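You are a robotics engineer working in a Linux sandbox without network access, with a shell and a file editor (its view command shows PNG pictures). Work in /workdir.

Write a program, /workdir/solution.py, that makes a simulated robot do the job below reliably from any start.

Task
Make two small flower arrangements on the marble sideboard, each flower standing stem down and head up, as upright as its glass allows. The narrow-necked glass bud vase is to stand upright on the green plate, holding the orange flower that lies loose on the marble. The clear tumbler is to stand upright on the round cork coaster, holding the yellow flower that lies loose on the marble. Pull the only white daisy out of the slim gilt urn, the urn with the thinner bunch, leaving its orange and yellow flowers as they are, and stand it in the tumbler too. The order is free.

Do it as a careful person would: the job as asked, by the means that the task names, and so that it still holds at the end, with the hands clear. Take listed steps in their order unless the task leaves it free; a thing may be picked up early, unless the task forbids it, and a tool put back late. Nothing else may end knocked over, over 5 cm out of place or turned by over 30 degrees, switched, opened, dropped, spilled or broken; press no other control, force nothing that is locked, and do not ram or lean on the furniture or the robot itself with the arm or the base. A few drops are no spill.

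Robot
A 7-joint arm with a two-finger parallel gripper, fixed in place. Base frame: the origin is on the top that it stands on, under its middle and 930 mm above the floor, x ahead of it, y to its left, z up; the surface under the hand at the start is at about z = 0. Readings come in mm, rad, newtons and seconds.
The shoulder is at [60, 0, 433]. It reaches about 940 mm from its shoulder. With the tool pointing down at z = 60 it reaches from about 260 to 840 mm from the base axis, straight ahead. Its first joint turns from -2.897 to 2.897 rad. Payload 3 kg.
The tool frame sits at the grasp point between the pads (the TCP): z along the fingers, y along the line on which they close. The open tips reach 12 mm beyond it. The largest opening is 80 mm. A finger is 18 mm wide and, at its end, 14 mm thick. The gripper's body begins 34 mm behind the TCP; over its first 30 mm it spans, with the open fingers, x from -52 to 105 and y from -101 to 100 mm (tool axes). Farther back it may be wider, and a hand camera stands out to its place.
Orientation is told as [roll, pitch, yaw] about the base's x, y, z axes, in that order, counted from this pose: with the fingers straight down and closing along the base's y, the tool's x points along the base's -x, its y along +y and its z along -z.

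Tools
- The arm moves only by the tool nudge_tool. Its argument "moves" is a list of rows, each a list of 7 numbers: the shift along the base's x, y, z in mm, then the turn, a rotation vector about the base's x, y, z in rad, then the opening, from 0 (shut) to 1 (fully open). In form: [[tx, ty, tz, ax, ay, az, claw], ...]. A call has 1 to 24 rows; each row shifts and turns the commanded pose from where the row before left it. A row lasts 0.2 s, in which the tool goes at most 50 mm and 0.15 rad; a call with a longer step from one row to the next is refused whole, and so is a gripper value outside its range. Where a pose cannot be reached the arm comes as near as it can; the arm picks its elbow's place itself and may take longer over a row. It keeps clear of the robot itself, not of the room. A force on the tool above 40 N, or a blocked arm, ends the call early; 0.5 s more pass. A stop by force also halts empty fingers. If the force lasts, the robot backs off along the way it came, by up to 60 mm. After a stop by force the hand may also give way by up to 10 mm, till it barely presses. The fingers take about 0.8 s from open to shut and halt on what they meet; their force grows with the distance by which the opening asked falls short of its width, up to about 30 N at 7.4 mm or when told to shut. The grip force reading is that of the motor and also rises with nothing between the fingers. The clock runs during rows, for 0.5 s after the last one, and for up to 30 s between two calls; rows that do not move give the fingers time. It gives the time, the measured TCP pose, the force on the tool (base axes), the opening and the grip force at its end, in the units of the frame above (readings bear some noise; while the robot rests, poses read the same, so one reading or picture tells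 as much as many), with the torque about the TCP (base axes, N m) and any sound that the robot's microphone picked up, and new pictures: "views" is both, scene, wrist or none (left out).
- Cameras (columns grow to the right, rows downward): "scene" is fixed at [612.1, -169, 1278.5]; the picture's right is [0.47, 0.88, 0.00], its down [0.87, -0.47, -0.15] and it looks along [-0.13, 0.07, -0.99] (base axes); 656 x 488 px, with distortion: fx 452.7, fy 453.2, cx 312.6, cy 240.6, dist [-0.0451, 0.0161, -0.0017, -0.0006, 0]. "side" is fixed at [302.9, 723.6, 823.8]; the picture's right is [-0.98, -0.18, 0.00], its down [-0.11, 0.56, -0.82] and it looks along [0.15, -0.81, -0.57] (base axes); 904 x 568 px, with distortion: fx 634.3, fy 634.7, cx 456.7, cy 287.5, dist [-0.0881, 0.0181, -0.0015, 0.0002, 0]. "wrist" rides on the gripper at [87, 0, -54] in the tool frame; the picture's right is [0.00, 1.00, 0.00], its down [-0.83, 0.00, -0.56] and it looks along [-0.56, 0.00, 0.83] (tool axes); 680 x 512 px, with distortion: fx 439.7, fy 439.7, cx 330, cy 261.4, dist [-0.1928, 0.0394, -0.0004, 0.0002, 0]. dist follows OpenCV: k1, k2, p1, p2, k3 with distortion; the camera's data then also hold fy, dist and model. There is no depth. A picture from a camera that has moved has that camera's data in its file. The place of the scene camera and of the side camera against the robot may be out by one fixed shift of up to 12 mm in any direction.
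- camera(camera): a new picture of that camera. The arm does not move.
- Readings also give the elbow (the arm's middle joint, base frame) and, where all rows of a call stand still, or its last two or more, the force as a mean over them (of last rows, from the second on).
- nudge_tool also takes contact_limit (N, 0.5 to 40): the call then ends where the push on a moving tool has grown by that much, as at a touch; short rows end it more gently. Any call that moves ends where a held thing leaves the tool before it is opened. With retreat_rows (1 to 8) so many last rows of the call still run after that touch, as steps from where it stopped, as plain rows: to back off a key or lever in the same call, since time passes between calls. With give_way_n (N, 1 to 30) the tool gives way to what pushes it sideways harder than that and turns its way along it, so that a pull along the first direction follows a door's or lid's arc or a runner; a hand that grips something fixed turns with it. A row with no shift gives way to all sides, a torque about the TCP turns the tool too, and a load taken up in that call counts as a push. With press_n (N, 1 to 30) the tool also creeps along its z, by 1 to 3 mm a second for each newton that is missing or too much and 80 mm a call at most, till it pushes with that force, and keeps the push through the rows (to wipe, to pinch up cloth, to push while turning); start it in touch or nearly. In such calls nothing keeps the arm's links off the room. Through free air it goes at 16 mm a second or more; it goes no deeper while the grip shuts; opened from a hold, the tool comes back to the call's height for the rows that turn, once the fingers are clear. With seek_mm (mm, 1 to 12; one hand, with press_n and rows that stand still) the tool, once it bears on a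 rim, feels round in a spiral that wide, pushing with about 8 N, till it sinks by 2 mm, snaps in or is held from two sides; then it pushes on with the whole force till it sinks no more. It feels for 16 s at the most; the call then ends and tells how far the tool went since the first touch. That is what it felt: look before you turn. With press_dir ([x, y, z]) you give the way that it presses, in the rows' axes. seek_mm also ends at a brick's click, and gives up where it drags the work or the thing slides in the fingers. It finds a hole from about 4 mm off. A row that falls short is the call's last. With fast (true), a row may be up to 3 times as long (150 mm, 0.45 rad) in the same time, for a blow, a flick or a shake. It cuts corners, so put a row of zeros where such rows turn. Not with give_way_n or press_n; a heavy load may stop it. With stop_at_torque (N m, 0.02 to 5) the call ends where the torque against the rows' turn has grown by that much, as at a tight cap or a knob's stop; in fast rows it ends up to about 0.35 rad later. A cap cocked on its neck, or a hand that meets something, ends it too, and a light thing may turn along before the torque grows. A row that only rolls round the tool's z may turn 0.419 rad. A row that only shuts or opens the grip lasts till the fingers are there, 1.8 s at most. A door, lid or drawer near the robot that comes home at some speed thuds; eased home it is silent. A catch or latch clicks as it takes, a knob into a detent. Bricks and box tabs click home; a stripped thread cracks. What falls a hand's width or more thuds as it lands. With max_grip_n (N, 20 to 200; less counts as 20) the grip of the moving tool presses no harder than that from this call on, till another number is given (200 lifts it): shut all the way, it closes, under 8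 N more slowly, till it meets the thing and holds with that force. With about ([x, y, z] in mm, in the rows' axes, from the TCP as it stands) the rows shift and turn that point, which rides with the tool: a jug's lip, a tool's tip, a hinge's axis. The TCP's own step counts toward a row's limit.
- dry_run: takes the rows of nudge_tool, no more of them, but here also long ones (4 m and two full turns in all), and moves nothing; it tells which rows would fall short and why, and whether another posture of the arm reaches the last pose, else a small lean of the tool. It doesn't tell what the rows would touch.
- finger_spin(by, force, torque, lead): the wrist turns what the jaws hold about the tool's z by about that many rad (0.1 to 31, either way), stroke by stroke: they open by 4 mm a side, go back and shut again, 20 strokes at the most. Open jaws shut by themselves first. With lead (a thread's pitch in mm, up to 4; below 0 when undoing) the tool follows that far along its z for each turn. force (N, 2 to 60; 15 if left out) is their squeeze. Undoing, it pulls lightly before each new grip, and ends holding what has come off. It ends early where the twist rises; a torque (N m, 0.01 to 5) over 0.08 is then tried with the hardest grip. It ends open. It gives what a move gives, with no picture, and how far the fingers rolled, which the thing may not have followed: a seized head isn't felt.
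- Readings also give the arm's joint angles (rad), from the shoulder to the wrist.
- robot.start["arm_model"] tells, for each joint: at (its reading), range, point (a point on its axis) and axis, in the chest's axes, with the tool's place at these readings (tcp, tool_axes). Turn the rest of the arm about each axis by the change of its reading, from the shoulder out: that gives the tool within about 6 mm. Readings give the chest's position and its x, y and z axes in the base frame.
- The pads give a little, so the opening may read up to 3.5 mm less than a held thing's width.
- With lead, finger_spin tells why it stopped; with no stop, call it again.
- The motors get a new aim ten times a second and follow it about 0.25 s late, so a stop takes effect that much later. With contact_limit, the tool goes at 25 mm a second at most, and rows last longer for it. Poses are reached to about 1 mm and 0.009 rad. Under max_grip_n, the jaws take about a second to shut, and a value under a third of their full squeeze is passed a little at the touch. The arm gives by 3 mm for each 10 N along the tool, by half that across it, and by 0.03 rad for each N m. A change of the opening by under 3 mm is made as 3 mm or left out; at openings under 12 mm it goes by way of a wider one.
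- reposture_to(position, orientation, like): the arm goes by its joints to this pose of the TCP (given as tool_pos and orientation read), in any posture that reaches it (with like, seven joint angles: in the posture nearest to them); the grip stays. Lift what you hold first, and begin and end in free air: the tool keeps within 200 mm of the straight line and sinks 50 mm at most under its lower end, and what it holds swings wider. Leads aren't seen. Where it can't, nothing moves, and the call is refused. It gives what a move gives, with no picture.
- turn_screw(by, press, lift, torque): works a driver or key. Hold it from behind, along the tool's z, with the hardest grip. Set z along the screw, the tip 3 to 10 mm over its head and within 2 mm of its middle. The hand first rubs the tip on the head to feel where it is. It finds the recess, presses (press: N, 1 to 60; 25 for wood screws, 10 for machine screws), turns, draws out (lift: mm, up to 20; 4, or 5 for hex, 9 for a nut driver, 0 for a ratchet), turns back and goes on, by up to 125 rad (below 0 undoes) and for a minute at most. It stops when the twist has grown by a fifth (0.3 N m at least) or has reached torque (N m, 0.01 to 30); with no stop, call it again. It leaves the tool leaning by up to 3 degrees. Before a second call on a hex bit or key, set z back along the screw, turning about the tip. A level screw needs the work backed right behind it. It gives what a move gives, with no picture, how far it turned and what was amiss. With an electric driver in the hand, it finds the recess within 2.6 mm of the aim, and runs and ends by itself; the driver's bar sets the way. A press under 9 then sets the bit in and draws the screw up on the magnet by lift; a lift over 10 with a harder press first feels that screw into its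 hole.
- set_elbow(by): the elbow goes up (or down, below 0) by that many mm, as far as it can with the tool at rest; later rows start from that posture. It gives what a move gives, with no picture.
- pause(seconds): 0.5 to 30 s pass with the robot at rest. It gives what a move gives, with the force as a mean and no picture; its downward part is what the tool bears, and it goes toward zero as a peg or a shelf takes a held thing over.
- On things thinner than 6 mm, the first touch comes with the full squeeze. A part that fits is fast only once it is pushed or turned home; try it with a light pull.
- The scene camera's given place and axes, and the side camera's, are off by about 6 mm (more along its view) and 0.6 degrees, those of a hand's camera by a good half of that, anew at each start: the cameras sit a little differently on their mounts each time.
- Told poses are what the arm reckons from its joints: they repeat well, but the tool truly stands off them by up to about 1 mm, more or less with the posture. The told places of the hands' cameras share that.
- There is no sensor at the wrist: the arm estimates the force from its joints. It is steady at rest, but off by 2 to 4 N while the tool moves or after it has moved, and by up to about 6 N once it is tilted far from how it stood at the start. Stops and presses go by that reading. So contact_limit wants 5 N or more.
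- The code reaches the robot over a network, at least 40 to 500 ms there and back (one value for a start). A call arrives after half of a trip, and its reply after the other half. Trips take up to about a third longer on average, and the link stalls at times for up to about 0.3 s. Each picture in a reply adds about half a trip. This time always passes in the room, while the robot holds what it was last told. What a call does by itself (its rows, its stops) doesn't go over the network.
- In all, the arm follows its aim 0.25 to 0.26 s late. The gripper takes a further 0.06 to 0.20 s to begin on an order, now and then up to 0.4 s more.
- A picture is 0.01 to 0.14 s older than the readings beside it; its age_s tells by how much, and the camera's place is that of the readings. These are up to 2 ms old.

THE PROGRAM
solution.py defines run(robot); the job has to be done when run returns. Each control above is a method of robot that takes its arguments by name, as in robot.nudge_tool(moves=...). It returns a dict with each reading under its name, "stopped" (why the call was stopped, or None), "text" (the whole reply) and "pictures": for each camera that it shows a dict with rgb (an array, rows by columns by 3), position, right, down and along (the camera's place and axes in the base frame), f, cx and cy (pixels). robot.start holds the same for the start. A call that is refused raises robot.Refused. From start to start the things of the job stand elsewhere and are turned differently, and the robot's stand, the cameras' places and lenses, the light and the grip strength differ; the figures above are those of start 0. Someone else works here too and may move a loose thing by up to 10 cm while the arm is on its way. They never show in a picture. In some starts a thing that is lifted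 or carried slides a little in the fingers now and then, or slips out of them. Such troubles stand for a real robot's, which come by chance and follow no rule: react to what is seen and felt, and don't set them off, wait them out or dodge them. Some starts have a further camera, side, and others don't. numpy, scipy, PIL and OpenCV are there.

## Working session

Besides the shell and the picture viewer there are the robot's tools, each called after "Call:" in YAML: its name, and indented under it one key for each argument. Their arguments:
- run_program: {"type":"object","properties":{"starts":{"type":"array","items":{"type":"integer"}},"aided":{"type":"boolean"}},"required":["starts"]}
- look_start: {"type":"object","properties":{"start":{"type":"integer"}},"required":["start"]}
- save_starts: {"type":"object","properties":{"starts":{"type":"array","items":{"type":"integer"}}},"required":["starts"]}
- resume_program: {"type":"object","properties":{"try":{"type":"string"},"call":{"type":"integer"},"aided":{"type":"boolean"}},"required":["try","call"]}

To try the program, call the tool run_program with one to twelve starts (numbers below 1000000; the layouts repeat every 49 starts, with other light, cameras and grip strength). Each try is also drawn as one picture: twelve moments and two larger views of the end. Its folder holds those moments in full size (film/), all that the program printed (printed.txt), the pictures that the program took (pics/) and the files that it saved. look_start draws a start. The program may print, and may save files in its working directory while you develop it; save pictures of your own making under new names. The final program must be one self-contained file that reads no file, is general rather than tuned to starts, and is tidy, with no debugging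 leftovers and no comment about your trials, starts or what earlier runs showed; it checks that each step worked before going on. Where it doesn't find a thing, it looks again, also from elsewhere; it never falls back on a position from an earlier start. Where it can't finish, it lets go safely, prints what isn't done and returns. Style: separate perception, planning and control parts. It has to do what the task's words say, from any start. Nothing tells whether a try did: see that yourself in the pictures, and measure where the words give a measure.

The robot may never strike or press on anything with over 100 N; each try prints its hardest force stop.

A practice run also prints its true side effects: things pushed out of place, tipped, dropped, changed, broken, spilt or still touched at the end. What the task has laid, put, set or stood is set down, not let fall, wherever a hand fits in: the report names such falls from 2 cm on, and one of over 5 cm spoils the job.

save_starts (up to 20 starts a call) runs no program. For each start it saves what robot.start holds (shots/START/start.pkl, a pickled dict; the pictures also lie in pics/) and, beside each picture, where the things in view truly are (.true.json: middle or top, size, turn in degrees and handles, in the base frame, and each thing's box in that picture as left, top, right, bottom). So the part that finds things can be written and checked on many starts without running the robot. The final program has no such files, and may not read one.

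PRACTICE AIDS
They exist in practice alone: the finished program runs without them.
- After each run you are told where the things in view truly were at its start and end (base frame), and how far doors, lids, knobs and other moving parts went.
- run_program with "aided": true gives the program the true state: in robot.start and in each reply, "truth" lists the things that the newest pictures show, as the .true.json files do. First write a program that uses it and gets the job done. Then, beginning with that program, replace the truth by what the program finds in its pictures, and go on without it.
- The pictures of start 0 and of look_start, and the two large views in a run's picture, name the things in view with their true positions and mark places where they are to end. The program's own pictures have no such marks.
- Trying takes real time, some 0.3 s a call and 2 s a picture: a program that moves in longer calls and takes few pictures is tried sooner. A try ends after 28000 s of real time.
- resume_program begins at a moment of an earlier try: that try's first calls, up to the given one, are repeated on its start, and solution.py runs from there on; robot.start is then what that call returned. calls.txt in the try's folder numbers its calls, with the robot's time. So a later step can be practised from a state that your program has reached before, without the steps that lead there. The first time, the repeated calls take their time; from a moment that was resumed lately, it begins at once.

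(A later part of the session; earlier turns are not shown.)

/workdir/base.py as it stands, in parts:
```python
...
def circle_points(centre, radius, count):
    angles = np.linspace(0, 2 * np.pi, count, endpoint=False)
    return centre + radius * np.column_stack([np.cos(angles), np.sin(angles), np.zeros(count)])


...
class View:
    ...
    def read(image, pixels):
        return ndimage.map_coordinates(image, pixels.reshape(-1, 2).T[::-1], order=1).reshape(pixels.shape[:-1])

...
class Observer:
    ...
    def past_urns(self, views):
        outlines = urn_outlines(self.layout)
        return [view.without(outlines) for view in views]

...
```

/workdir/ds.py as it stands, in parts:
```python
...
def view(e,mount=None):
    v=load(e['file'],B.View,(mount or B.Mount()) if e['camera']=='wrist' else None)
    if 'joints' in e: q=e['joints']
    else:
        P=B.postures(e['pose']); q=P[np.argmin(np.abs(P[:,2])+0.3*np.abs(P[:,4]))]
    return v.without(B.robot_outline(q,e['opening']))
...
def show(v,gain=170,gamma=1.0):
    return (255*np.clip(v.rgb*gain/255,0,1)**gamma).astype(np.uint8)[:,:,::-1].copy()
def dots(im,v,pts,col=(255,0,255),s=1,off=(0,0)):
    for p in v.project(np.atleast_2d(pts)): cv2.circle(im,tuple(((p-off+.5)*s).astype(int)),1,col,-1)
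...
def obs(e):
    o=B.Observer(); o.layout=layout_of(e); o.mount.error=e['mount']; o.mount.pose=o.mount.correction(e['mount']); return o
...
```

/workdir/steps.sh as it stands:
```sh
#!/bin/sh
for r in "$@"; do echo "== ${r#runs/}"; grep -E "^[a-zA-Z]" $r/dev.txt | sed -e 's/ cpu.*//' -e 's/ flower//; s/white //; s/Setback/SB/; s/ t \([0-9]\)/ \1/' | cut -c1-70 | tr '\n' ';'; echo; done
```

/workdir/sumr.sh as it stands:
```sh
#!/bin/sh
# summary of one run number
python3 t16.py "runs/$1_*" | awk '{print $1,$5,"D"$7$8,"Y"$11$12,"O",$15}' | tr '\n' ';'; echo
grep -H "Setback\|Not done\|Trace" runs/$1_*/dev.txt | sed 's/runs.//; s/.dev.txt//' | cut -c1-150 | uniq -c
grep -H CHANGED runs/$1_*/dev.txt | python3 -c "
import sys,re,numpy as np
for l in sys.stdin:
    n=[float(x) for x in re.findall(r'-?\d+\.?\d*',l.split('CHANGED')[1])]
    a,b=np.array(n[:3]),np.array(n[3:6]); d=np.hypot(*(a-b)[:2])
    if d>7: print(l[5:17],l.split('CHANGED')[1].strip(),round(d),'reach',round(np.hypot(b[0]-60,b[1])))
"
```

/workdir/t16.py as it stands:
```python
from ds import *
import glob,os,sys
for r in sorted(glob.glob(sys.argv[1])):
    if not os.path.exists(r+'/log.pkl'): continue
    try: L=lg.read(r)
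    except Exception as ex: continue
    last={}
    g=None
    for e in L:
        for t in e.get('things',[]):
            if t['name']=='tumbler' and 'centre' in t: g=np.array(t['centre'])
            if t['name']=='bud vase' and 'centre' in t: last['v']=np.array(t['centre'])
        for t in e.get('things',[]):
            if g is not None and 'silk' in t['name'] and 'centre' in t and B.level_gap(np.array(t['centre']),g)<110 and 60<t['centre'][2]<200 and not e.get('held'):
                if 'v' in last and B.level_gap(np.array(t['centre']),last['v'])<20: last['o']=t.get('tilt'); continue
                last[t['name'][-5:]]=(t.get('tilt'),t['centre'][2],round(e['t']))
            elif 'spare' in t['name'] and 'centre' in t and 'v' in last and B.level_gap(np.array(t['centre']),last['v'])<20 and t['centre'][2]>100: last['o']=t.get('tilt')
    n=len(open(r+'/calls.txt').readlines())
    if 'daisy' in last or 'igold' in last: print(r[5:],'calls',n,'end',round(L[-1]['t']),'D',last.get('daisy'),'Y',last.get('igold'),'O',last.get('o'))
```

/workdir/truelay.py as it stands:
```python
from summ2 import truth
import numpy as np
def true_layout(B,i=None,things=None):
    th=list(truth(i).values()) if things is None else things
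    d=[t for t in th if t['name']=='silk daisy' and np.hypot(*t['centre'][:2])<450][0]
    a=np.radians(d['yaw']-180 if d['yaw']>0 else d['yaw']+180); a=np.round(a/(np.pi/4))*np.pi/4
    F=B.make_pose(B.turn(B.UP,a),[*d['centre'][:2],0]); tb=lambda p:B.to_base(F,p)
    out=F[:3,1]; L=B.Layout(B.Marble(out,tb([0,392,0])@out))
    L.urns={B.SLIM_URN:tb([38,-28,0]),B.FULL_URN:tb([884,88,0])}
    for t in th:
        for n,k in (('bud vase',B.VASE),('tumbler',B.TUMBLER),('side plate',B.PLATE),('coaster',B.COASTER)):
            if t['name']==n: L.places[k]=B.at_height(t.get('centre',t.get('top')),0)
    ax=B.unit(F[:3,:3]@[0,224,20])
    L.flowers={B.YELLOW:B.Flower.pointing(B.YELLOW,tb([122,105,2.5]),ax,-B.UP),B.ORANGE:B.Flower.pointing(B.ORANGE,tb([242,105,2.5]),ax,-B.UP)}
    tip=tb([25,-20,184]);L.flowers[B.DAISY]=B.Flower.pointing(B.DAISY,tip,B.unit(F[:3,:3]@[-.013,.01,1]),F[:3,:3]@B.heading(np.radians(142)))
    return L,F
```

Call:
run_program:
  starts: [14,17,18,19,20,23,24,25,26,27,28,29]
  aided: true

```text
start 14: the program ran to its end; ended at 643 s after 303 calls; force stops 0; side effects: none; picture: runs/036_start14/film.png
truly, at the start (base frame, mm): spare silk marigold middle [328.0, -351.0, 13.0], turned 135.0 degrees; bud vase top [192.0, -482.0, 12.0], turned 177.0 degrees; bud vase middle [192.0, -482.0, 75.0], turned 177.0 degrees; side plate top [506.0, -438.0, 6.0], turned -109.0 degrees; tumbler middle [559.0, -689.0, 46.0], turned -12.0 degrees; coaster top [378.0, -641.0, 6.0], turned -154.0 degrees; silk daisy middle [3.0, -335.0, 319.0], turned 135.0 degrees; spare silk marigold middle [243.0, -266.0, 13.0], turned 135.0 degrees; silk marigold middle [83.0, -402.0, 288.0], turned 135.0 degrees; silk marigold middle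 [92.0, -364.0, 289.0], turned 135.0 degrees; silk marigold middle [43.0, -456.0, 282.0], turned 135.0 degrees; silk marigold middle [51.0, -303.0, 278.0], turned 135.0 degrees; silk marigold middle [-1.0, -469.0, 285.0], turned 135.0 degrees; silk marigold middle [95.0, -401.0, 251.0], turned 135.0 degrees; silk marigold middle [65.0, -434.0, 251.0], turned 135.0 degrees; silk marigold middle [69.0, -322.0, 251.0], turned 135.0 degrees
truly, at the end (base frame, mm): spare silk marigold middle [503.0, -438.0, 133.0], turned -46.0 degrees; bud vase top [506.0, -437.0, 18.0], turned 177.0 degrees; bud vase middle [506.0, -437.0, 81.0], turned 177.0 degrees; side plate top [506.0, -438.0, 6.0], turned -109.0 degrees; tumbler middle [377.0, -636.0, 52.0], turned -8.0 degrees; coaster top [378.0, -639.0, 6.0], turned -154.0 degrees; silk daisy middle [335.0, -700.0, 104.0], turned -82.0 degrees; tumbler top [377.0, -636.0, 18.0], turned -8.0 degrees; spare silk marigold middle [367.0, -602.0, 133.0], turned 22.0 degrees; silk marigold middle [92.0, -364.0, 289.0], turned 135.0 degrees; silk marigold middle [51.0, -303.0, 278.0], turned 135.0 degrees; silk marigold middle [83.0, -402.0, 288.0], turned 135.0 degrees; silk marigold middle [-26.0, -303.0, 287.0], turned 135.0 degrees; silk marigold middle [69.0, -322.0, 251.0], turned 135.0 degrees; silk marigold middle [43.0, -456.0, 282.0], turned 135.0 degrees
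truly, parts that move: drawer key turns from 0 (shut) to 90 (open) degrees: -0 at the start, -0 to -0 on the way, -0 at the end; silver drawer ring turns from 0 (shut) to 120 (open) degrees: 0 at the start, 0 to 0 on the way, 0 at the end

start 17: the program ran to its end; ended at 415 s after 191 calls; force stops 0; side effects: none; picture: runs/036_start17/film.png
truly, at the start (base frame, mm): spare silk marigold middle [480.0, -16.0, 13.0], turned 180.0 degrees; bud vase top [589.0, -81.0, 12.0], turned -150.0 degrees; bud vase middle [589.0, -81.0, 75.0], turned -150.0 degrees; side plate top [789.0, 45.0, 6.0], turned -88.0 degrees; tumbler middle [874.0, -227.0, 46.0], turned -41.0 degrees; coaster top [720.0, -199.0, 6.0], turned 163.0 degrees; silk daisy middle [238.0, -235.0, 319.0], turned -180.0 degrees; tumbler top [874.0, -227.0, 12.0], turned -41.0 degrees; spare silk marigold middle [360.0, -16.0, 13.0], turned 180.0 degrees; silk marigold middle [323.0, -192.0, 289.0], turned -180.0 degrees; silk marigold middle [343.0, -226.0, 288.0], turned 180.0 degrees; silk marigold middle [250.0, -178.0, 278.0], turned 180.0 degrees; silk marigold middle [276.0, -180.0, 251.0], turned 180.0 degrees; silk marigold middle [350.0, -216.0, 251.0], turned 180.0 degrees; silk marigold middle [223.0, -184.0, 252.0], turned 179.0 degrees; silk marigold middle [353.0, -293.0, 282.0], turned -180.0 degrees
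truly, at the end (base frame, mm): spare silk marigold middle [788.0, 42.0, 133.0], turned 31.0 degrees; bud vase top [789.0, 45.0, 18.0], turned -150.0 degrees; bud vase middle [789.0, 45.0, 81.0], turned -150.0 degrees; side plate top [789.0, 45.0, 6.0], turned -88.0 degrees; tumbler middle [718.0, -197.0, 52.0], turned -40.0 degrees; coaster top [720.0, -199.0, 6.0], turned 163.0 degrees; silk daisy middle [663.0, -251.0, 104.0], turned -87.0 degrees; tumbler top [718.0, -197.0, 18.0], turned -40.0 degrees; spare silk marigold middle [700.0, -166.0, 133.0], turned 29.0 degrees; silk marigold middle [323.0, -192.0, 289.0], turned -180.0 degrees; silk marigold middle [250.0, -178.0, 278.0], turned 180.0 degrees; silk marigold middle [343.0, -226.0, 288.0], turned 180.0 degrees; silk marigold middle [195.0, -233.0, 287.0], turned -180.0 degrees; silk marigold middle [276.0, -180.0, 251.0], turned 180.0 degrees; silk marigold middle [353.0, -293.0, 282.0], turned -180.0 degrees
truly, parts that move: crystal drop turns from -50 (shut) to 50 (open) degrees: 0 at the start, 0 to 0 on the way, 0 at the end; silver drawer slides from 0 (shut) to 400 (open) mm: 0 at the start, 0 to 0 on the way, 0 at the end; drawer key turns from 0 (shut) to 90 (open) degrees: -0 at the start, -0 to -0 on the way, -0 at the end; silver drawer ring turns from 0 (shut) to 120 (open) degrees: 0 at the start, 0 to 0 on the way, 0 at the end; candle drawer ring turns from 0 (shut) to 120 (open) degrees: 0 at the start, 0 to 0 on the way, 0 at the end

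start 18: the program ran to its end; ended at 357 s after 200 calls; force stops 0; side effects: none; picture: runs/036_start18/film.png
truly, at the start (base frame, mm): spare silk marigold middle [328.0, -351.0, 13.0], turned 135.0 degrees; bud vase top [209.0, -533.0, 12.0], turned 65.0 degrees; bud vase middle [209.0, -533.0, 75.0], turned 65.0 degrees; side plate top [544.0, -494.0, 6.0], turned -119.0 degrees; tumbler middle [422.0, -754.0, 46.0], turned -23.0 degrees; coaster top [320.0, -646.0, 6.0], turned -67.0 degrees; silk daisy middle [3.0, -335.0, 319.0], turned 135.0 degrees; tumbler top [422.0, -754.0, 12.0], turned -23.0 degrees; spare silk marigold middle [243.0, -266.0, 13.0], turned 135.0 degrees; silk marigold middle [83.0, -402.0, 288.0], turned 135.0 degrees; silk marigold middle [92.0, -364.0, 289.0], turned 135.0 degrees; silk marigold middle [43.0, -456.0, 282.0], turned 135.0 degrees; silk marigold middle [51.0, -303.0, 278.0], turned 135.0 degrees; silk marigold middle [95.0, -401.0, 251.0], turned 135.0 degrees; silk marigold middle [65.0, -434.0, 251.0], turned 135.0 degrees; silk marigold middle [-1.0, -469.0, 285.0], turned 135.0 degrees
truly, at the end (base frame, mm): spare silk marigold middle [545.0, -491.0, 133.0], turned 15.0 degrees; bud vase top [543.0, -493.0, 18.0], turned 15.0 degrees; bud vase middle [543.0, -493.0, 81.0], turned 15.0 degrees; side plate top [544.0, -494.0, 6.0], turned -119.0 degrees; tumbler middle [319.0, -642.0, 52.0], turned -25.0 degrees; coaster top [319.0, -646.0, 6.0], turned -67.0 degrees; silk daisy middle [245.0, -663.0, 104.0], turned -118.0 degrees; tumbler top [319.0, -642.0, 18.0], turned -25.0 degrees; spare silk marigold middle [318.0, -607.0, 132.0], turned -3.0 degrees; silk marigold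 middle [92.0, -364.0, 289.0], turned 135.0 degrees; silk marigold middle [51.0, -303.0, 278.0], turned 135.0 degrees; silk marigold middle [83.0, -402.0, 288.0], turned 135.0 degrees; silk marigold middle [-26.0, -303.0, 287.0], turned 135.0 degrees; silk marigold middle [69.0, -322.0, 251.0], turned 135.0 degrees; silk marigold middle [43.0, -456.0, 282.0], turned 135.0 degrees
truly, parts that move: drawer key turns from 0 (shut) to 90 (open) degrees: -0 at the start, -0 to -0 on the way, -0 at the end; silver drawer slides from 0 (shut) to 400 (open) mm: 0 at the start, 0 to 0 on the way, 0 at the end; silver drawer ring turns from 0 (shut) to 120 (open) degrees: 0 at the start, 0 to 0 on the way, 0 at the end

start 19: the program ran to its end; ended at 417 s after 195 calls; force stops 0; side effects: none; picture: runs/036_start19/film.png
truly, at the start (base frame, mm): spare silk marigold middle [328.0, -280.0, 13.0], turned 135.0 degrees; bud vase top [195.0, -403.0, 12.0], turned 139.0 degrees; bud vase middle [195.0, -403.0, 75.0], turned 139.0 degrees; side plate top [594.0, -460.0, 6.0], turned 143.0 degrees; tumbler middle [554.0, -716.0, 46.0], turned 90.0 degrees; coaster top [411.0, -603.0, 6.0], turned -66.0 degrees; silk daisy middle [3.0, -264.0, 319.0], turned 135.0 degrees; tumbler top [554.0, -716.0, 12.0], turned 90.0 degrees; spare silk marigold middle [243.0, -195.0, 13.0], turned 135.0 degrees; silk marigold middle [92.0, -293.0, 289.0], turned 135.0 degrees
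truly, at the end (base frame, mm): spare silk marigold middle [594.0, -461.0, 133.0], turned 4.0 degrees; bud vase top [594.0, -459.0, 18.0], turned 56.0 degrees; bud vase middle [594.0, -459.0, 81.0], turned 56.0 degrees; side plate top [594.0, -460.0, 6.0], turned 143.0 degrees; tumbler middle [411.0, -603.0, 52.0], turned 65.0 degrees; coaster top [411.0, -603.0, 6.0], turned -66.0 degrees; silk daisy middle [334.0, -601.0, 104.0], turned -135.0 degrees; tumbler top [411.0, -603.0, 18.0], turned 65.0 degrees; spare silk marigold middle [411.0, -567.0, 132.0], turned -2.0 degrees; silk marigold middle [92.0, -293.0, 289.0], turned 135.0 degrees; silk marigold middle [83.0, -332.0, 288.0], turned 135.0 degrees; silk marigold middle [51.0, -232.0, 278.0], turned 135.0 degrees; silk marigold middle [43.0, -386.0, 282.0], turned 135.0 degrees; silk marigold middle [-26.0, -232.0, 287.0], turned 135.0 degrees; silk marigold middle [-1.0, -398.0, 285.0], turned 135.0 degrees; silk marigold middle [69.0, -252.0, 251.0], turned 135.0 degrees
truly, parts that move: drawer key turns from 0 (shut) to 90 (open) degrees: -0 at the start, -0 to -0 on the way, -0 at the end; silver drawer slides from 0 (shut) to 400 (open) mm: 0 at the start, 0 to 0 on the way, 0 at the end; silver drawer ring turns from 0 (shut) to 120 (open) degrees: 0 at the start, 0 to 0 on the way, 0 at the end; candle drawer ring turns from 0 (shut) to 120 (open) degrees: 0 at the start, 0 to 0 on the way, 0 at the end

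start 20: the program ran to its end; ended at 403 s after 190 calls; force stops 0; side effects: none; picture: runs/036_start20/film.png
truly, at the start (base frame, mm): spare silk marigold middle [430.0, -16.0, 13.0], turned 180.0 degrees; bud vase top [524.0, -51.0, 12.0], turned 153.0 degrees; bud vase middle [524.0, -51.0, 75.0], turned 153.0 degrees; side plate top [744.0, 23.0, 6.0], turned -136.0 degrees; tumbler middle [857.0, -202.0, 46.0], turned -171.0 degrees; coaster top [630.0, -238.0, 6.0], turned -122.0 degrees; silk daisy middle [188.0, -235.0, 319.0], turned -180.0 degrees; tumbler top [857.0, -202.0, 12.0], turned -171.0 degrees; spare silk marigold middle [310.0, -16.0, 13.0], turned 180.0 degrees; silk marigold middle [273.0, -192.0, 289.0], turned -180.0 degrees; silk marigold middle [293.0, -226.0, 288.0], turned 180.0 degrees; silk marigold middle [200.0, -178.0, 278.0], turned 180.0 degrees
truly, at the end (base frame, mm): spare silk marigold middle [743.0, 25.0, 133.0], turned 48.0 degrees; bud vase top [745.0, 23.0, 18.0], turned 153.0 degrees; bud vase middle [745.0, 23.0, 81.0], turned 153.0 degrees; side plate top [744.0, 23.0, 6.0], turned -136.0 degrees; tumbler middle [629.0, -235.0, 52.0], turned -172.0 degrees; coaster top [630.0, -238.0, 6.0], turned -122.0 degrees; silk daisy middle [572.0, -286.0, 104.0], turned -92.0 degrees; tumbler top [629.0, -235.0, 18.0], turned -172.0 degrees; spare silk marigold middle [620.0, -201.0, 133.0], turned 17.0 degrees; silk marigold middle [273.0, -192.0, 289.0], turned -180.0 degrees; silk marigold middle [293.0, -226.0, 288.0], turned 180.0 degrees; silk marigold middle [200.0, -178.0, 278.0], turned 180.0 degrees; silk marigold middle [303.0, -293.0, 282.0], turned -180.0 degrees
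truly, parts that move: silver drawer slides from 0 (shut) to 400 (open) mm: 0 at the start, 0 to 0 on the way, 0 at the end; silver drawer ring turns from 0 (shut) to 120 (open) degrees: 0 at the start, 0 to 0 on the way, 0 at the end; drawer key turns from 0 (shut) to 90 (open) degrees: -0 at the start, -0 to -0 on the way, -0 at the end; candle drawer ring turns from 0 (shut) to 120 (open) degrees: 0 at the start, 0 to 0 on the way, 0 at the end

start 23: the program ran to its end; ended at 414 s after 196 calls; force stops 0; side effects: none; picture: runs/036_start23/film.png
truly, at the start (base frame, mm): spare silk marigold middle [328.0, -351.0, 13.0], turned 135.0 degrees; bud vase top [206.0, -503.0, 12.0], turned -60.0 degrees; bud vase middle [206.0, -503.0, 75.0], turned -60.0 degrees; side plate top [501.0, -441.0, 6.0], turned -36.0 degrees; tumbler middle [496.0, -712.0, 46.0], turned 43.0 degrees; coaster top [299.0, -614.0, 6.0], turned -38.0 degrees; silk daisy middle [3.0, -335.0, 319.0], turned 135.0 degrees; tumbler top [496.0, -712.0, 12.0], turned 43.0 degrees; spare silk marigold middle [243.0, -266.0, 13.0], turned 135.0 degrees; silk marigold middle [92.0, -364.0, 289.0], turned 135.0 degrees; silk marigold middle [51.0, -303.0, 278.0], turned 135.0 degrees; silk marigold middle [83.0, -402.0, 288.0], turned 135.0 degrees; silk marigold middle [69.0, -322.0, 251.0], turned 135.0 degrees
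truly, at the end (base frame, mm): spare silk marigold middle [504.0, -440.0, 133.0], turned -43.0 degrees; bud vase top [501.0, -440.0, 18.0], turned -60.0 degrees; bud vase middle [501.0, -440.0, 81.0], turned -60.0 degrees; side plate top [501.0, -441.0, 6.0], turned -36.0 degrees; tumbler middle [299.0, -613.0, 52.0], turned 16.0 degrees; coaster top [299.0, -614.0, 6.0], turned -38.0 degrees; silk daisy middle [224.0, -629.0, 103.0], turned -122.0 degrees; tumbler top [299.0, -613.0, 18.0], turned 16.0 degrees; spare silk marigold middle [299.0, -577.0, 132.0], turned 2.0 degrees; silk marigold middle [92.0, -364.0, 289.0], turned 135.0 degrees; silk marigold middle [51.0, -303.0, 278.0], turned 135.0 degrees; silk marigold middle [83.0, -402.0, 288.0], turned 135.0 degrees; silk marigold middle [-26.0, -303.0, 287.0], turned 135.0 degrees; silk marigold middle [69.0, -322.0, 251.0], turned 135.0 degrees; silk marigold middle [43.0, -456.0, 282.0], turned 135.0 degrees
truly, parts that move: crystal drop turns from -50 (shut) to 50 (open) degrees: 0 at the start, 0 to 0 on the way, 0 at the end; drawer key turns from 0 (shut) to 90 (open) degrees: -0 at the start, -0 to -0 on the way, -0 at the end; silver drawer slides from 0 (shut) to 400 (open) mm: 0 at the start, 0 to 0 on the way, 0 at the end; silver drawer ring turns from 0 (shut) to 120 (open) degrees: 0 at the start, 0 to 0 on the way, 0 at the end; crystal drop turns from -50 (shut) to 50 (open) degrees: 0 at the start, 0 to 0 on the way, 0 at the end; crystal drop turns from -50 (shut) to 50 (open) degrees: -0 at the start, -0 to -0 on the way, -0 at the end

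start 24: the program ran to its end; ended at 382 s after 181 calls; force stops 0; side effects: none; picture: runs/036_start24/film.png
truly, at the start (base frame, mm): spare silk marigold middle [364.0, -315.0, 13.0], turned 135.0 degrees; bud vase top [169.0, -429.0, 12.0], turned -3.0 degrees; bud vase middle [169.0, -429.0, 75.0], turned -3.0 degrees; side plate top [501.0, -383.0, 6.0], turned 44.0 degrees; tumbler middle [615.0, -560.0, 46.0], turned 167.0 degrees; coaster top [393.0, -535.0, 6.0], turned 57.0 degrees; silk daisy middle [38.0, -299.0, 319.0], turned 135.0 degrees; tumbler top [615.0, -560.0, 12.0], turned 167.0 degrees; spare silk marigold middle [279.0, -230.0, 13.0], turned 135.0 degrees; silk marigold middle [-21.0, -413.0, 288.0], turned 135.0 degrees; silk marigold middle [-46.0, -355.0, 283.0], turned 135.0 degrees; silk marigold middle [35.0, -434.0, 285.0], turned 135.0 degrees; silk marigold middle [-42.0, -314.0, 281.0], turned 135.0 degrees; silk marigold middle [9.0, -267.0, 287.0], turned 135.0 degrees; silk marigold middle [78.0, -421.0, 282.0], turned 135.0 degrees; silk marigold middle [118.0, -367.0, 288.0], turned 135.0 degrees
truly, at the end (base frame, mm): spare silk marigold middle [364.0, -315.0, 13.0], turned 135.0 degrees; bud vase top [169.0, -429.0, 12.0], turned -3.0 degrees; bud vase middle [169.0, -429.0, 75.0], turned -3.0 degrees; side plate top [501.0, -383.0, 6.0], turned 44.0 degrees; tumbler middle [397.0, -533.0, 52.0], turned 167.0 degrees; coaster top [394.0, -534.0, 6.0], turned 57.0 degrees; silk daisy middle [416.0, -607.0, 104.0], turned -30.0 degrees; tumbler top [397.0, -533.0, 18.0], turned 167.0 degrees; spare silk marigold middle [423.0, -508.0, 133.0], turned -45.0 degrees; silk marigold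 middle [128.0, -329.0, 289.0], turned 135.0 degrees; silk marigold middle [118.0, -367.0, 288.0], turned 135.0 degrees; silk marigold middle [87.0, -268.0, 278.0], turned 135.0 degrees; silk marigold middle [9.0, -267.0, 287.0], turned 135.0 degrees; silk marigold middle [78.0, -421.0, 282.0], turned 135.0 degrees; silk marigold middle [104.0, -287.0, 251.0], turned 135.0 degrees; silk marigold middle [35.0, -434.0, 285.0], turned 135.0 degrees
truly, parts that move: drawer key turns from 0 (shut) to 90 (open) degrees: -0 at the start, -0 to -0 on the way, -0 at the end; silver drawer slides from 0 (shut) to 400 (open) mm: 0 at the start, 0 to 0 on the way, 0 at the end; silver drawer ring turns from 0 (shut) to 120 (open) degrees: 0 at the start, 0 to 0 on the way, 0 at the end

start 25: the program ran to its end; ended at 539 s after 270 calls; force stops 0; side effects: spare flower leans, it doesn't stand upright; picture: runs/036_start25/film.png
truly, at the start (base frame, mm): spare silk marigold middle [380.0, -16.0, 13.0], turned 180.0 degrees; bud vase top [470.0, -175.0, 12.0], turned -8.0 degrees; bud vase middle [470.0, -175.0, 75.0], turned -8.0 degrees; side plate top [737.0, 72.0, 6.0], turned -95.0 degrees; tumbler middle [844.0, -141.0, 46.0], turned 138.0 degrees; coaster top [589.0, -171.0, 6.0], turned 173.0 degrees; silk daisy middle [138.0, -235.0, 319.0], turned -180.0 degrees; tumbler top [844.0, -141.0, 12.0], turned 138.0 degrees; spare silk marigold middle [260.0, -16.0, 13.0], turned 180.0 degrees; silk marigold middle [253.0, -293.0, 282.0], turned -180.0 degrees; silk marigold middle [243.0, -226.0, 288.0], turned 180.0 degrees; silk marigold middle [231.0, -332.0, 285.0], turned 180.0 degrees; silk marigold middle [223.0, -192.0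, 289.0], turned -180.0 degrees; silk marigold middle [253.0, -261.0, 251.0], turned -180.0 degrees; silk marigold middle [249.0, -319.0, 254.0], turned -180.0 degrees; silk marigold middle [250.0, -216.0, 251.0], turned 180.0 degrees
truly, at the end (base frame, mm): spare silk marigold middle [740.0, 72.0, 133.0], turned 74.0 degrees; bud vase top [738.0, 72.0, 18.0], turned 17.0 degrees; bud vase middle [738.0, 72.0, 81.0], turned 17.0 degrees; side plate top [737.0, 72.0, 6.0], turned -95.0 degrees; tumbler middle [587.0, -168.0, 52.0], turned 116.0 degrees; coaster top [589.0, -170.0, 6.0], turned 173.0 degrees; silk daisy middle [552.0, -237.0, 103.0], turned -69.0 degrees; tumbler top [587.0, -168.0, 18.0], turned 116.0 degrees; spare silk marigold middle [554.0, -198.0, 110.0], turned -35.0 degrees; silk marigold middle [223.0, -192.0, 289.0], turned -180.0 degrees; silk marigold middle [243.0, -226.0, 288.0], turned 180.0 degrees; silk marigold middle [150.0, -178.0, 278.0], turned 180.0 degrees; silk marigold middle [253.0, -293.0, 282.0], turned -180.0 degrees
truly, parts that move: drawer key turns from 0 (shut) to 90 (open) degrees: -0 at the start, -0 to -0 on the way, -0 at the end; silver drawer slides from 0 (shut) to 400 (open) mm: 0 at the start, 0 to 0 on the way, 0 at the end; silver drawer ring turns from 0 (shut) to 120 (open) degrees: 0 at the start, 0 to 0 on the way, 0 at the end

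start 26: the program ran to its end; ended at 402 s after 194 calls; force stops 0; side effects: none; picture: runs/036_start26/film.png
truly, at the start (base frame, mm): spare silk marigold middle [364.0, -315.0, 13.0], turned 135.0 degrees; bud vase top [193.0, -408.0, 12.0], turned 84.0 degrees; bud vase middle [193.0, -408.0, 75.0], turned 84.0 degrees; side plate top [659.0, -554.0, 6.0], turned 6.0 degrees; tumbler middle [488.0, -713.0, 46.0], turned 53.0 degrees; coaster top [349.0, -562.0, 6.0], turned -82.0 degrees; silk daisy middle [38.0, -299.0, 319.0], turned 135.0 degrees; tumbler top [488.0, -713.0, 12.0], turned 53.0 degrees; spare silk marigold middle [279.0, -230.0, 13.0], turned 135.0 degrees; silk marigold middle [118.0, -367.0, 288.0], turned 135.0 degrees; silk marigold middle [78.0, -421.0, 282.0], turned 135.0 degrees; silk marigold middle [128.0, -329.0, 289.0], turned 135.0 degrees; silk marigold middle [35.0, -434.0, 285.0], turned 135.0 degrees; silk marigold middle [101.0, -398.0, 251.0], turned 135.0 degrees; silk marigold middle [130.0, -365.0, 251.0], turned 135.0 degrees; silk marigold middle [56.0, -437.0, 254.0], turned 135.0 degrees
truly, at the end (base frame, mm): spare silk marigold middle [662.0, -554.0, 133.0], turned 9.0 degrees; bud vase top [660.0, -556.0, 18.0], turned 161.0 degrees; bud vase middle [660.0, -556.0, 81.0], turned 161.0 degrees; side plate top [659.0, -554.0, 6.0], turned 6.0 degrees; tumbler middle [352.0, -558.0, 52.0], turned 54.0 degrees; coaster top [349.0, -562.0, 6.0], turned -82.0 degrees; silk daisy middle [372.0, -632.0, 103.0], turned -27.0 degrees; tumbler top [352.0, -558.0, 18.0], turned 54.0 degrees; spare silk marigold middle [377.0, -533.0, 132.0], turned -44.0 degrees; silk marigold middle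 [128.0, -329.0, 289.0], turned 135.0 degrees; silk marigold middle [118.0, -367.0, 288.0], turned 135.0 degrees; silk marigold middle [87.0, -268.0, 278.0], turned 135.0 degrees; silk marigold middle [9.0, -267.0, 287.0], turned 135.0 degrees; silk marigold middle [78.0, -421.0, 282.0], turned 135.0 degrees; silk marigold middle [104.0, -287.0, 251.0], turned 135.0 degrees; silk marigold middle [35.0, -434.0, 285.0], turned 135.0 degrees
truly, parts that move: crystal drop turns from -50 (shut) to 50 (open) degrees: 0 at the start, 0 to 0 on the way, 0 at the end; silver drawer slides from 0 (shut) to 400 (open) mm: 0 at the start, 0 to 0 on the way, 0 at the end; drawer key turns from 0 (shut) to 90 (open) degrees: -0 at the start, -0 to -0 on the way, -0 at the end; silver drawer ring turns from 0 (shut) to 120 (open) degrees: 0 at the start, 0 to 0 on the way, 0 at the end; candle drawer ring turns from 0 (shut) to 120 (open) degrees: 0 at the start, 0 to 0 on the way, 0 at the end

start 27: the program ran to its end; ended at 340 s after 189 calls; force stops 0; side effects: none; picture: runs/036_start27/film.png
truly, at the start (base frame, mm): spare silk marigold middle [328.0, -351.0, 13.0], turned 135.0 degrees; bud vase top [225.0, -494.0, 12.0], turned -50.0 degrees; bud vase middle [225.0, -494.0, 75.0], turned -50.0 degrees; side plate top [564.0, -523.0, 6.0], turned 155.0 degrees; tumbler middle [469.0, -705.0, 46.0], turned 154.0 degrees; coaster top [364.0, -620.0, 6.0], turned 100.0 degrees; silk daisy middle [3.0, -335.0, 319.0], turned 135.0 degrees; tumbler top [469.0, -705.0, 12.0], turned 154.0 degrees; spare silk marigold middle [243.0, -266.0, 13.0], turned 135.0 degrees; silk marigold middle [92.0, -364.0, 289.0], turned 135.0 degrees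; silk marigold middle [83.0, -402.0, 288.0], turned 135.0 degrees; silk marigold middle [51.0, -303.0, 278.0], turned 135.0 degrees; silk marigold middle [69.0, -322.0, 251.0], turned 135.0 degrees; silk marigold middle [95.0, -401.0, 251.0], turned 135.0 degrees; silk marigold middle [43.0, -456.0, 282.0], turned 135.0 degrees; silk marigold middle [28.0, -287.0, 252.0], turned 134.0 degrees
truly, at the end (base frame, mm): spare silk marigold middle [564.0, -525.0, 133.0], turned -3.0 degrees; bud vase top [564.0, -522.0, 18.0], turned 0.0 degrees; bud vase middle [564.0, -522.0, 81.0], turned 0.0 degrees; side plate top [564.0, -523.0, 6.0], turned 155.0 degrees; tumbler middle [367.0, -617.0, 52.0], turned 154.0 degrees; coaster top [364.0, -620.0, 6.0], turned 100.0 degrees; silk daisy middle [290.0, -615.0, 103.0], turned -134.0 degrees; tumbler top [367.0, -617.0, 18.0], turned 154.0 degrees; spare silk marigold middle [375.0, -581.0, 132.0], turned -12.0 degrees; silk marigold middle [92.0, -364.0, 289.0], turned 135.0 degrees; silk marigold middle [51.0, -303.0, 278.0], turned 135.0 degrees; silk marigold middle [83.0, -402.0, 288.0], turned 135.0 degrees; silk marigold middle [-26.0, -303.0, 287.0], turned 135.0 degrees; silk marigold middle [69.0, -322.0, 251.0], turned 135.0 degrees; silk marigold middle [43.0, -456.0, 282.0], turned 135.0 degrees
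truly, parts that move: drawer key turns from 0 (shut) to 90 (open) degrees: -0 at the start, -0 to -0 on the way, -0 at the end

start 28: the program ran to its end; ended at 396 s after 194 calls; force stops 0; side effects: none; picture: runs/036_start28/film.png
truly, at the start (base frame, mm): spare silk marigold middle [328.0, -351.0, 13.0], turned 135.0 degrees; bud vase top [163.0, -442.0, 12.0], turned -91.0 degrees; bud vase middle [163.0, -442.0, 75.0], turned -91.0 degrees; side plate top [502.0, -457.0, 6.0], turned 145.0 degrees; tumbler middle [543.0, -721.0, 46.0], turned -30.0 degrees; coaster top [360.0, -599.0, 6.0], turned -3.0 degrees; silk daisy middle [3.0, -335.0, 319.0], turned 135.0 degrees; tumbler top [543.0, -721.0, 12.0], turned -30.0 degrees; spare silk marigold middle [243.0, -266.0, 13.0], turned 135.0 degrees; silk marigold middle [92.0, -364.0, 289.0], turned 135.0 degrees; silk marigold middle [51.0, -303.0, 278.0], turned 135.0 degrees; silk marigold middle [83.0, -402.0, 288.0], turned 135.0 degrees; silk marigold middle [69.0, -322.0, 251.0], turned 135.0 degrees
truly, at the end (base frame, mm): spare silk marigold middle [506.0, -457.0, 133.0], turned -48.0 degrees; bud vase top [503.0, -456.0, 18.0], turned -41.0 degrees; bud vase middle [503.0, -456.0, 81.0], turned -41.0 degrees; side plate top [502.0, -457.0, 6.0], turned 145.0 degrees; tumbler middle [362.0, -600.0, 52.0], turned -30.0 degrees; coaster top [360.0, -599.0, 6.0], turned -3.0 degrees; silk daisy middle [288.0, -619.0, 104.0], turned -119.0 degrees; tumbler top [362.0, -600.0, 18.0], turned -30.0 degrees; spare silk marigold middle [363.0, -636.0, 132.0], turned 2.0 degrees; silk marigold middle [92.0, -364.0, 289.0], turned 135.0 degrees; silk marigold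 middle [51.0, -303.0, 278.0], turned 135.0 degrees; silk marigold middle [83.0, -402.0, 288.0], turned 135.0 degrees; silk marigold middle [-26.0, -303.0, 287.0], turned 135.0 degrees; silk marigold middle [69.0, -322.0, 251.0], turned 135.0 degrees; silk marigold middle [43.0, -456.0, 282.0], turned 135.0 degrees
truly, parts that move: crystal drop turns from -50 (shut) to 50 (open) degrees: 0 at the start, 0 to 0 on the way, 0 at the end; drawer key turns from 0 (shut) to 90 (open) degrees: -0 at the start, -0 to -0 on the way, -0 at the end

start 29: the program ran to its end; ended at 349 s after 189 calls; force stops 0; side effects: none; picture: runs/036_start29/film.png
truly, at the start (base frame, mm): spare silk marigold middle [328.0, -351.0, 13.0], turned 135.0 degrees; bud vase top [201.0, -477.0, 12.0], turned -62.0 degrees; bud vase middle [201.0, -477.0, 75.0], turned -62.0 degrees; side plate top [507.0, -432.0, 6.0], turned -109.0 degrees; tumbler middle [631.0, -646.0, 46.0], turned -85.0 degrees; coaster top [312.0, -641.0, 6.0], turned 59.0 degrees; silk daisy middle [3.0, -335.0, 319.0], turned 135.0 degrees; tumbler top [631.0, -646.0, 12.0], turned -85.0 degrees; spare silk marigold middle [243.0, -266.0, 13.0], turned 135.0 degrees; silk marigold middle [83.0, -402.0, 288.0], turned 135.0 degrees; silk marigold middle [92.0, -364.0, 289.0], turned 135.0 degrees; silk marigold middle [43.0, -456.0, 282.0], turned 135.0 degrees; silk marigold middle [95.0, -401.0, 251.0], turned 135.0 degrees; silk marigold middle [-1.0, -469.0, 285.0], turned 135.0 degrees; silk marigold middle [51.0, -303.0, 278.0], turned 135.0 degrees; silk marigold middle [21.0, -472.0, 254.0], turned 135.0 degrees
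truly, at the end (base frame, mm): spare silk marigold middle [506.0, -431.0, 133.0], turned -41.0 degrees; bud vase top [508.0, -433.0, 18.0], turned -62.0 degrees; bud vase middle [508.0, -433.0, 81.0], turned -62.0 degrees; side plate top [507.0, -432.0, 6.0], turned -109.0 degrees; tumbler middle [312.0, -638.0, 52.0], turned -85.0 degrees; coaster top [312.0, -641.0, 6.0], turned 59.0 degrees; silk daisy middle [237.0, -657.0, 103.0], turned -119.0 degrees; tumbler top [312.0, -638.0, 18.0], turned -85.0 degrees; spare silk marigold middle [310.0, -602.0, 132.0], turned 1.0 degrees; silk marigold middle [92.0, -364.0, 289.0], turned 135.0 degrees; silk marigold middle [51.0, -303.0, 278.0], turned 135.0 degrees; silk marigold middle [83.0, -402.0, 288.0], turned 135.0 degrees; silk marigold middle [-26.0, -303.0, 287.0], turned 135.0 degrees; silk marigold middle [69.0, -322.0, 251.0], turned 135.0 degrees; silk marigold middle [43.0, -456.0, 282.0], turned 135.0 degrees
truly, parts that move: drawer key turns from 0 (shut) to 90 (open) degrees: -0 at the start, -0 to -0 on the way, -0 at the end; silver drawer slides from 0 (shut) to 400 (open) mm: 0 at the start, 0 to 0 on the way, 0 at the end; silver drawer ring turns from 0 (shut) to 120 (open) degrees: 0 at the start, 0 to 0 on the way, 0 at the end
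```

```bash
cd /workdir; ./sumr.sh 036; ./steps.sh runs/036_start14 runs/036_start24 runs/036_start25; head -50 runs/036_start24/dev.txt | cut -c1-140
```

```text
036_start14 636 D(39,104.0, Y(3,133.0, O 2;036_start17 406 D(39,104.0, Y(3,133.0, O 2;036_start18 352 D(39,104.0, Y(3,132.0, O 2;036_start19 410 D(39,104.0, Y(3,132.0, O 3;036_start20 395 D(39,104.0, Y(3,133.0, O 2;036_start23 407 D(39,103.0, Y(3,132.0, O 1;036_start24 373 D(39,104.0, Y(3,133.0, O None;036_start25 532 D(39,103.0, Y(41,110.0, O 2;036_start26 394 D(40,103.0, Y(3,132.0, O 2;036_start27 334 D(40,103.0, Y(3,132.0, O 2;036_start28 388 D(39,104.0, Y(3,132.0, O 2;036_start29 342 D(40,103.0, Y(3,132.0, O 2;
      1 036_start18:Setback: the tumbler has moved.
      5 036_start24:Setback: the bud vase has moved.
      1 036_start24:Not done: the bud vase does not stand upright on the green plate; the orange flower does not stand upright in the bud vase.
      8 036_start25:Setback: no way was found to take the yellow flower.
      1 036_start25:Not done: the yellow flower does not stand upright in the tumbler.
036_start14/ tumbler [ 375. -630.   52.] -> [ 373. -622.   52.] 0 8 reach 696
036_start18/ tumbler [ 422. -754.   46.] -> [ 431. -702.   46.] 0 53 reach 794
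== 036_start14
search  1;pick_glass bud vase 12;place_glass bud vase 51;pick_glass tumbler 66;place_glass tumbler 87;inspect tumbler 101;pick_flower daisy 112;insert_flower daisy 144;inspect tumbler 183;pick_flower yellow 192;insert_flower yellow 221;inspect tumbler 273;pick_flower yellow 285;insert_flower yellow 323;inspect tumbler 370;pick_glass tumbler 383;place_glass tumbler 416;inspect tumbler 428;pick_flower yellow 439;insert_flower yellow 471;inspect tumbler 519;inspect bud vase 532;pick_flower orange 544;insert_flower orange 570;inspect bud vase 610;inspect tumbler 624;go_to_lookout  636;Both arrangements are made.;END 642.9;
== 036_start24
search  1;pick_glass bud vase 16;SB: the bud vase has moved.;pick_glass bud vase 41;SB: the bud vase has moved.;pick_glass bud vase 65;SB: the bud vase has moved.;pick_glass bud vase 86;SB: the bud vase has moved.;pick_glass bud vase 110;SB: the bud vase has moved.;pick_glass tumbler 132;place_glass tumbler 156;inspect tumbler 171;pick_flower daisy 181;insert_flower daisy 217;inspect tumbler 260;pick_flower yellow 272;insert_flower yellow 299;inspect tumbler 348;inspect bud vase 362;go_to_lookout  373;Not done: the bud vase does not stand upright on the green plate; the ;END 382.1;
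== 036_start25
search  1;pick_glass bud vase 29;place_glass bud vase 58;pick_glass tumbler 73;place_glass tumbler 108;inspect tumbler 122;pick_flower daisy 132;insert_flower daisy 166;inspect tumbler 205;pick_flower yellow 213;insert_flower yellow 242;inspect tumbler 292;pick_flower yellow 307;SB: no way was found to take the yellow.;pick_flower yellow 322;SB: no way was found to take the yellow.;pick_flower yellow 337;SB: no way was found to take the yellow.;pick_flower yellow 349;SB: no way was found to take the yellow.;pick_flower yellow 364;SB: no way was found to take the yellow.;pick_flower yellow 378;SB: no way was found to take the yellow.;pick_flower yellow 392;SB: no way was found to take the yellow.;pick_flower yellow 405;SB: no way was found to take the yellow.;inspect bud vase 419;pick_flower orange 435;insert_flower orange 456;inspect tumbler 497;inspect bud vase 519;go_to_lookout  532;Not done: the yellow does not stand upright in the tumbler.;END 539.1;
   [0 __init__<__init__] t 1 open 80.0
search  t 1 cpu 1 mount [0. 0. 0. 0. 0. 0.]
   [1 surveys<search] t 10 open 80.0
   [2 surveys<search] t 11 open 80.0
   [3 surveys<search] t 16 open 80.0
      spot green plate False [ 500.8 -382.2    0. ] err [-0.2  0.8]
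      spot cork coaster True [ 394.4 -533.9    0. ] err [1.4 1.1]
      spot bud vase False [ 185. -425.    0.] err [16.  4.]
      spot bud vase False [ 185. -425.    0.] err [16.  4.]
      spot tumbler False [ 614.4 -558.9    0. ] err [-0.6  1.1]
      match white daisy slim urn 3 0.51 0.69 tilt 0.9 tip [13.1 19.6  0. ] true tilt 1 off [ 16.3 -23.4 -20.5]
      match yellow flower tumbler 3 0.38 0.00 tilt 36.3 tip [  7.3 -31.2   0. ] 
      match orange flower bud vase 3 0.07 0.00 tilt 9.7 tip [-23.5  -8.5   0. ] 
      match orange flower None 3 0.52 0.45 tilt 84.8 tip [ 198.4 -307.7    2.5] true tilt 85 off [ 1.9  1.1 -0.2]
      match yellow flower None 3 0.49 0.58 tilt 84.8 tip [ 283.3 -392.8    2.5] true tilt 85 off [ 0.5  2.3 -0.2]
pick_glass bud vase t 16 cpu 4 mount [0. 0. 0. 0. 0. 0.]
   [4 look<locate] t 28 open 64.0
      spot green plate True [ 500.  -383.1    0. ] err [-1.  -0.1]
   [5 look<locate] t 31 open 64.0
      spot bud vase True [ 167.7 -428.5    0. ] err [-1.3  0.5]
   [6 look<locate] t 36 open 64.0
      spot bud vase True [ 168.1 -429.3    0. ] err [-0.9 -0.3]
      begin take the bud vase cost 2.6 posture off 0.04
   [7 pick_glass] t 40 open 64.0
      spot bud vase False [ 168.1 -429.3    0. ] err [-0.9 -0.3]
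Setback: the bud vase has moved.
pick_glass bud vase t 41 cpu 5 mount [ 0.4  0.7  0.1 -0.1  0.  -0. ]
   [8 look<locate] t 46 open 64.0
      spot green plate True [ 500.  -384.5    0. ] err [-1.  -1.5]
   [9 look<locate] t 49 open 64.0
      spot bud vase True [ 168.4 -429.2    0. ] err [-0.6 -0.2]
   [10 look<locate] t 55 open 64.0
      spot bud vase True [ 168.2 -429.3    0. ] err [-0.8 -0.3]
      begin take the bud vase cost 2.6 posture off 0.04
   [11 pick_glass] t 63 open 64.0
      spot bud vase False [ 168.2 -429.3    0. ] err [-0.8 -0.3]
Setback: the bud vase has moved.
pick_glass bud vase t 65 cpu 6 mount [ 0.4  0.7  0.1 -0.1  0.  -0. ]
   [12 look<locate] t 69 open 64.0
      spot green plate True [ 500.1 -384.5    0. ] err [-0.9 -1.5]
   [13 look<locate] t 72 open 64.0
      spot bud vase True [ 168.2 -429.3    0. ] err [-0.8 -0.3]
   [14 look<locate] t 78 open 64.0
      spot bud vase True [ 168.  -429.4    0. ] err [-1.  -0.4]
      begin take the bud vase cost 2.7 posture off 0.04
   [15 pick_glass] t 85 open 64.0
      spot bud vase False [ 168.  -429.4    0. ] err [-1.  -0.4]
Setback: the bud vase has moved.
pick_glass bud vase t 86 cpu 7 mount [ 0.4  0.7 -0.  -0.1  0.1 -0. ]
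   [16 look<locate] t 91 open 64.0
```

```bash
cd /workdir && cat src/22_rounds.py; python3 - <<'E'
from ds import *
L=lg.read('runs/036_start24')
ims=[]
for k in (6,7):
    o=obs(L[k]); v=o.past_urns([view(L[k],o.mount)])[0]; im=show(v); im[v.open<0.5]//=2
    dots(im,v,B.circle_points(o.layout.places[B.VASE]+B.UP*149.7,11,16)); ims.append(im)
cv2.imwrite('/tmp/a.png',np.hstack(ims))
E
```

```text
# =============================================================================
# Perception: the marble, the urns and the round things
# =============================================================================

class Chart:
    """A level grid of points, on which pictures are laid out as seen from straight above."""

    def __init__(self, corner, along, lengths, pitch):
        first, second = (np.arange(0, length + pitch, pitch) for length in lengths)
        self.points = at_height(corner, 0) + first[:, None, None] * along + second[None, :, None] * np.cross(UP, along)
        self.pitch = pitch

    @classmethod
    def around(cls, middle, reach, pitch):
        return cls(np.asarray(middle) - reach, heading(0), (2 * reach, 2 * reach), pitch)

    @classmethod
    def over(cls, marble, pitch, margin=0.0):
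        """The marble ahead of the robot, as far as the arm reaches."""
        side = marble.outward @ np.cross(UP, marble.along)
        corner = marble.outward * (marble.back - margin if side > 0 else marble.front + margin) + marble.along * (60 - margin)
        return cls(corner, marble.along, (WORK_LENGTH + 2 * margin, MARBLE_DEPTH + 2 * margin), pitch)

    def lay(self, view, image, z):
        return [layer.astype(np.float32) for layer in view.sample(image, self.points + UP * z)]

    def ring(self, inner, outer):
        reach = int(outer / self.pitch) + 1
        radii = np.hypot(*np.mgrid[-reach:reach + 1, -reach:reach + 1])
        kernel = ramp(radii, inner / self.pitch - 0.5, inner / self.pitch + 0.5) * ramp(outer / self.pitch - radii, -0.5, 0.5)
        return (kernel / kernel.sum()).astype(np.float32)

    @staticmethod
    def gather(layer, kernel):
        """The mean of a layer's open part under a kernel, and the share that is open."""
        values, seen = layer
        total, share = (cv2.filter2D(part, -1, kernel, borderType=cv2.BORDER_CONSTANT) for part in (values * seen, seen))
        return total / np.maximum(share, 0.05), share

    def peak(self, score):
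        index = np.unravel_index(np.argmax(score), score.shape)
        return self.points[index], float(score[index])


def find_marble(views):
    """The marble, from its front edge: the straight border, near the robot, between a pale strip and the floor."""
    chart, votes = Chart((-100, -900, 0), heading(0), (1100, 1800), 7.0), 0
    for view in views:
        floor = 1 - np.maximum.reduce([view.marble, view.glaze, view.petal])
        values, seen = chart.lay(view, view.marble - floor, 0)
        votes = votes + values * seen
    votes, points = np.clip(votes, -1, 1).ravel(), chart.points.reshape(-1, 3)
    step, origin = 2.0, 800
    edges = origin + np.arange(int(MARBLE_DEPTH / 2 / step))
    best, marble = 1500.0, None
    for angle in np.radians(np.arange(0.1, 360, 0.4)):
        below = np.cumsum(np.bincount(np.round(points @ heading(angle) / step).astype(int) + origin, votes, 2 * origin))
        contrast = sum(weight * (2 * below[edges] - below[edges - band] - below[edges + band])
                       for band, weight in ((200, 0.25), (12, 4.0)))
        if contrast.max() > best:
            best, marble = contrast.max(), Marble(heading(angle), (np.argmax(contrast) + 0.5) * step)
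    return marble


def find_urn(views, marble, urn, others=()):
    """The place, apart from other urns, at which an urn's rings best match the petals and gilt in some pictures."""
    chart, score = Chart.over(marble, 4.0, 200.0), 0
    for inner, outer, z, weight in urn.looks:
        means, shares = zip(*(chart.gather(chart.lay(view, view.petal, z), chart.ring(inner, outer)) for view in views))
        trust = np.array(shares) * np.array([view.trust for view in views])[:, None, None]
        score = score + weight * (trust * (np.array(means) - 0.3)).sum(axis=0) / (trust.sum(axis=0) + 0.1)
    allowed = marble.holds(chart.points, 100)
    for other in others:
        allowed &= np.linalg.norm(chart.points - other, axis=-1) > 330
    place, strength = chart.peak(score * allowed)
    return place if strength > 0.45 else None


@dataclass
class Circle:
    centre: np.ndarray
    radius: float
    share: float    # of its outline that was seen


def circle_matches(view, thing, chart, z):
    """How much each point of a chart looks like the centre of a thing's upper edge at height z."""
    radius = thing.radius
    if thing in SUPPORT:
        blur = float(np.median(view.mm_per_pixel(chart.points[::8, ::8] + UP * z)))
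        half = max(1.6, 0.8 * blur, 0.6 * chart.pitch)
        layer = chart.lay(view, ramp(view.dark_lines(RIM_WIDTH / blur), 0.04, 0.4), z)
        on, share = chart.gather(layer, chart.ring(radius - half, radius + half))
        beside = [chart.gather(layer, chart.ring(radius + low * half, radius + high * half))[0] for low, high in ((-4, -2), (2, 4))]
        return (on - 0.5 * sum(beside)) * ramp(share, 0.2, 0.6)
    layer = chart.lay(view, view.glaze if thing is PLATE else view.cork, z)
    inside, share = chart.gather(layer, chart.ring(0.75 * radius, radius))
    return (inside - chart.gather(layer, chart.ring(radius, 1.25 * radius))[0]) * ramp(share, 0.2, 0.6)


def sharpest(responses, offsets):
    """For each row of responses, the offset of the greatest one, between samples, and its size."""
    index = np.clip(responses.argmax(axis=1), 1, responses.shape[1] - 2)
    before, top, after = (responses[np.arange(len(index)), index + k] for k in (-1, 0, 1))
    nudge = np.clip(0.5 * (before - after) / np.minimum(before - 2 * top + after, -1e-9), -1, 1)
    return offsets[index] + nudge * (offsets[1] - offsets[0]), top


def trace_circle(view, thing, centre):
    """Fits a circle to a thing's edge, found along spokes from about its centre."""
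    spokes, radius = circle_points(np.zeros(3), 1.0, 72), thing.radius
    blur = float(view.mm_per_pixel(centre))
    side = max(RIM_WIDTH * 0.6, 2.2 * blur)
    for reach in (2.0 + 2.0 * blur + 0.02 * radius, 1.0 + 1.2 * blur):
        offsets = np.linspace(-reach, reach, 25)
        image = view.light if thing in SUPPORT else view.glaze if thing is PLATE else view.cork
        image = blurred(image, max(0.6, 0.7 / blur))
        (inner, seen_in), (middle, _), (outer, seen_out) = (
            view.sample(image, centre + spokes[:, None] * (radius + offsets + shift)[:, None]) for shift in (-side, 0, side))
        if thing in SUPPORT:
            found, _ = sharpest((inner + outer) / 2 - middle, offsets)
            beside = np.minimum(inner, outer)
            clear = ((middle < 0.88 * beside) & (beside > 0.3)).any(axis=1)
        else:
            found, contrast = sharpest(ndimage.gaussian_filter1d(-np.gradient(middle, axis=1), 1.5), offsets)
            clear = (inner - outer).max(axis=1) > 0.45
        clear &= (seen_in * seen_out).min(axis=1) > 0.99
        terms, good = np.column_stack([spokes[:, :2], np.ones(len(spokes))]), clear
        for limit in (2.5, 1.5, 1.0):
            if good.sum() < 18:
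                return None
            change = np.linalg.lstsq(terms[good], found[good], rcond=None)[0]
            good = clear & (np.abs(terms @ change - found) < limit * (0.3 + 0.5 * blur + 0.008 * radius))
        centre, radius = centre + [*change[:2], 0], radius + change[2]
    return Circle(centre, radius, good.mean())


def find_circle(view, thing, layout, near=None, reach=20.0):
    """A thing's upper edge in a picture, within reach of a place or else anywhere on the marble."""
    pitch = min(thing.radius / 8, 4.0) if thing not in SUPPORT else 1.0 if near is not None else 1.6
    chart = Chart.over(layout.marble, pitch) if near is None else Chart.around(near, reach + 1.4 * thing.radius, pitch)
    allowed = layout.marble.holds(chart.points, 25)
    if near is not None:
        allowed &= np.linalg.norm(chart.points[..., :2] - near[:2], axis=-1) < reach
    z = thing.height + (near[2] if near is not None else 0.0)
    score = circle_matches(view, thing, chart, z) * allowed
    for _ in range(3):
        place, strength = chart.peak(score)
        if strength < 0.15:
            break
        ground = min(layout.surface(place), PLATE.floor) if thing in SUPPORT else 0.0
        circle = trace_circle(view, thing, view.on_level(at_height(place, z), ground + thing.height))
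        if circle and abs(circle.radius - thing.radius) < 0.07 * thing.radius + 0.5 and circle.share > 0.45:
            return circle
        score[np.linalg.norm(chart.points - place, axis=-1) < thing.radius] = 0
    return None
```

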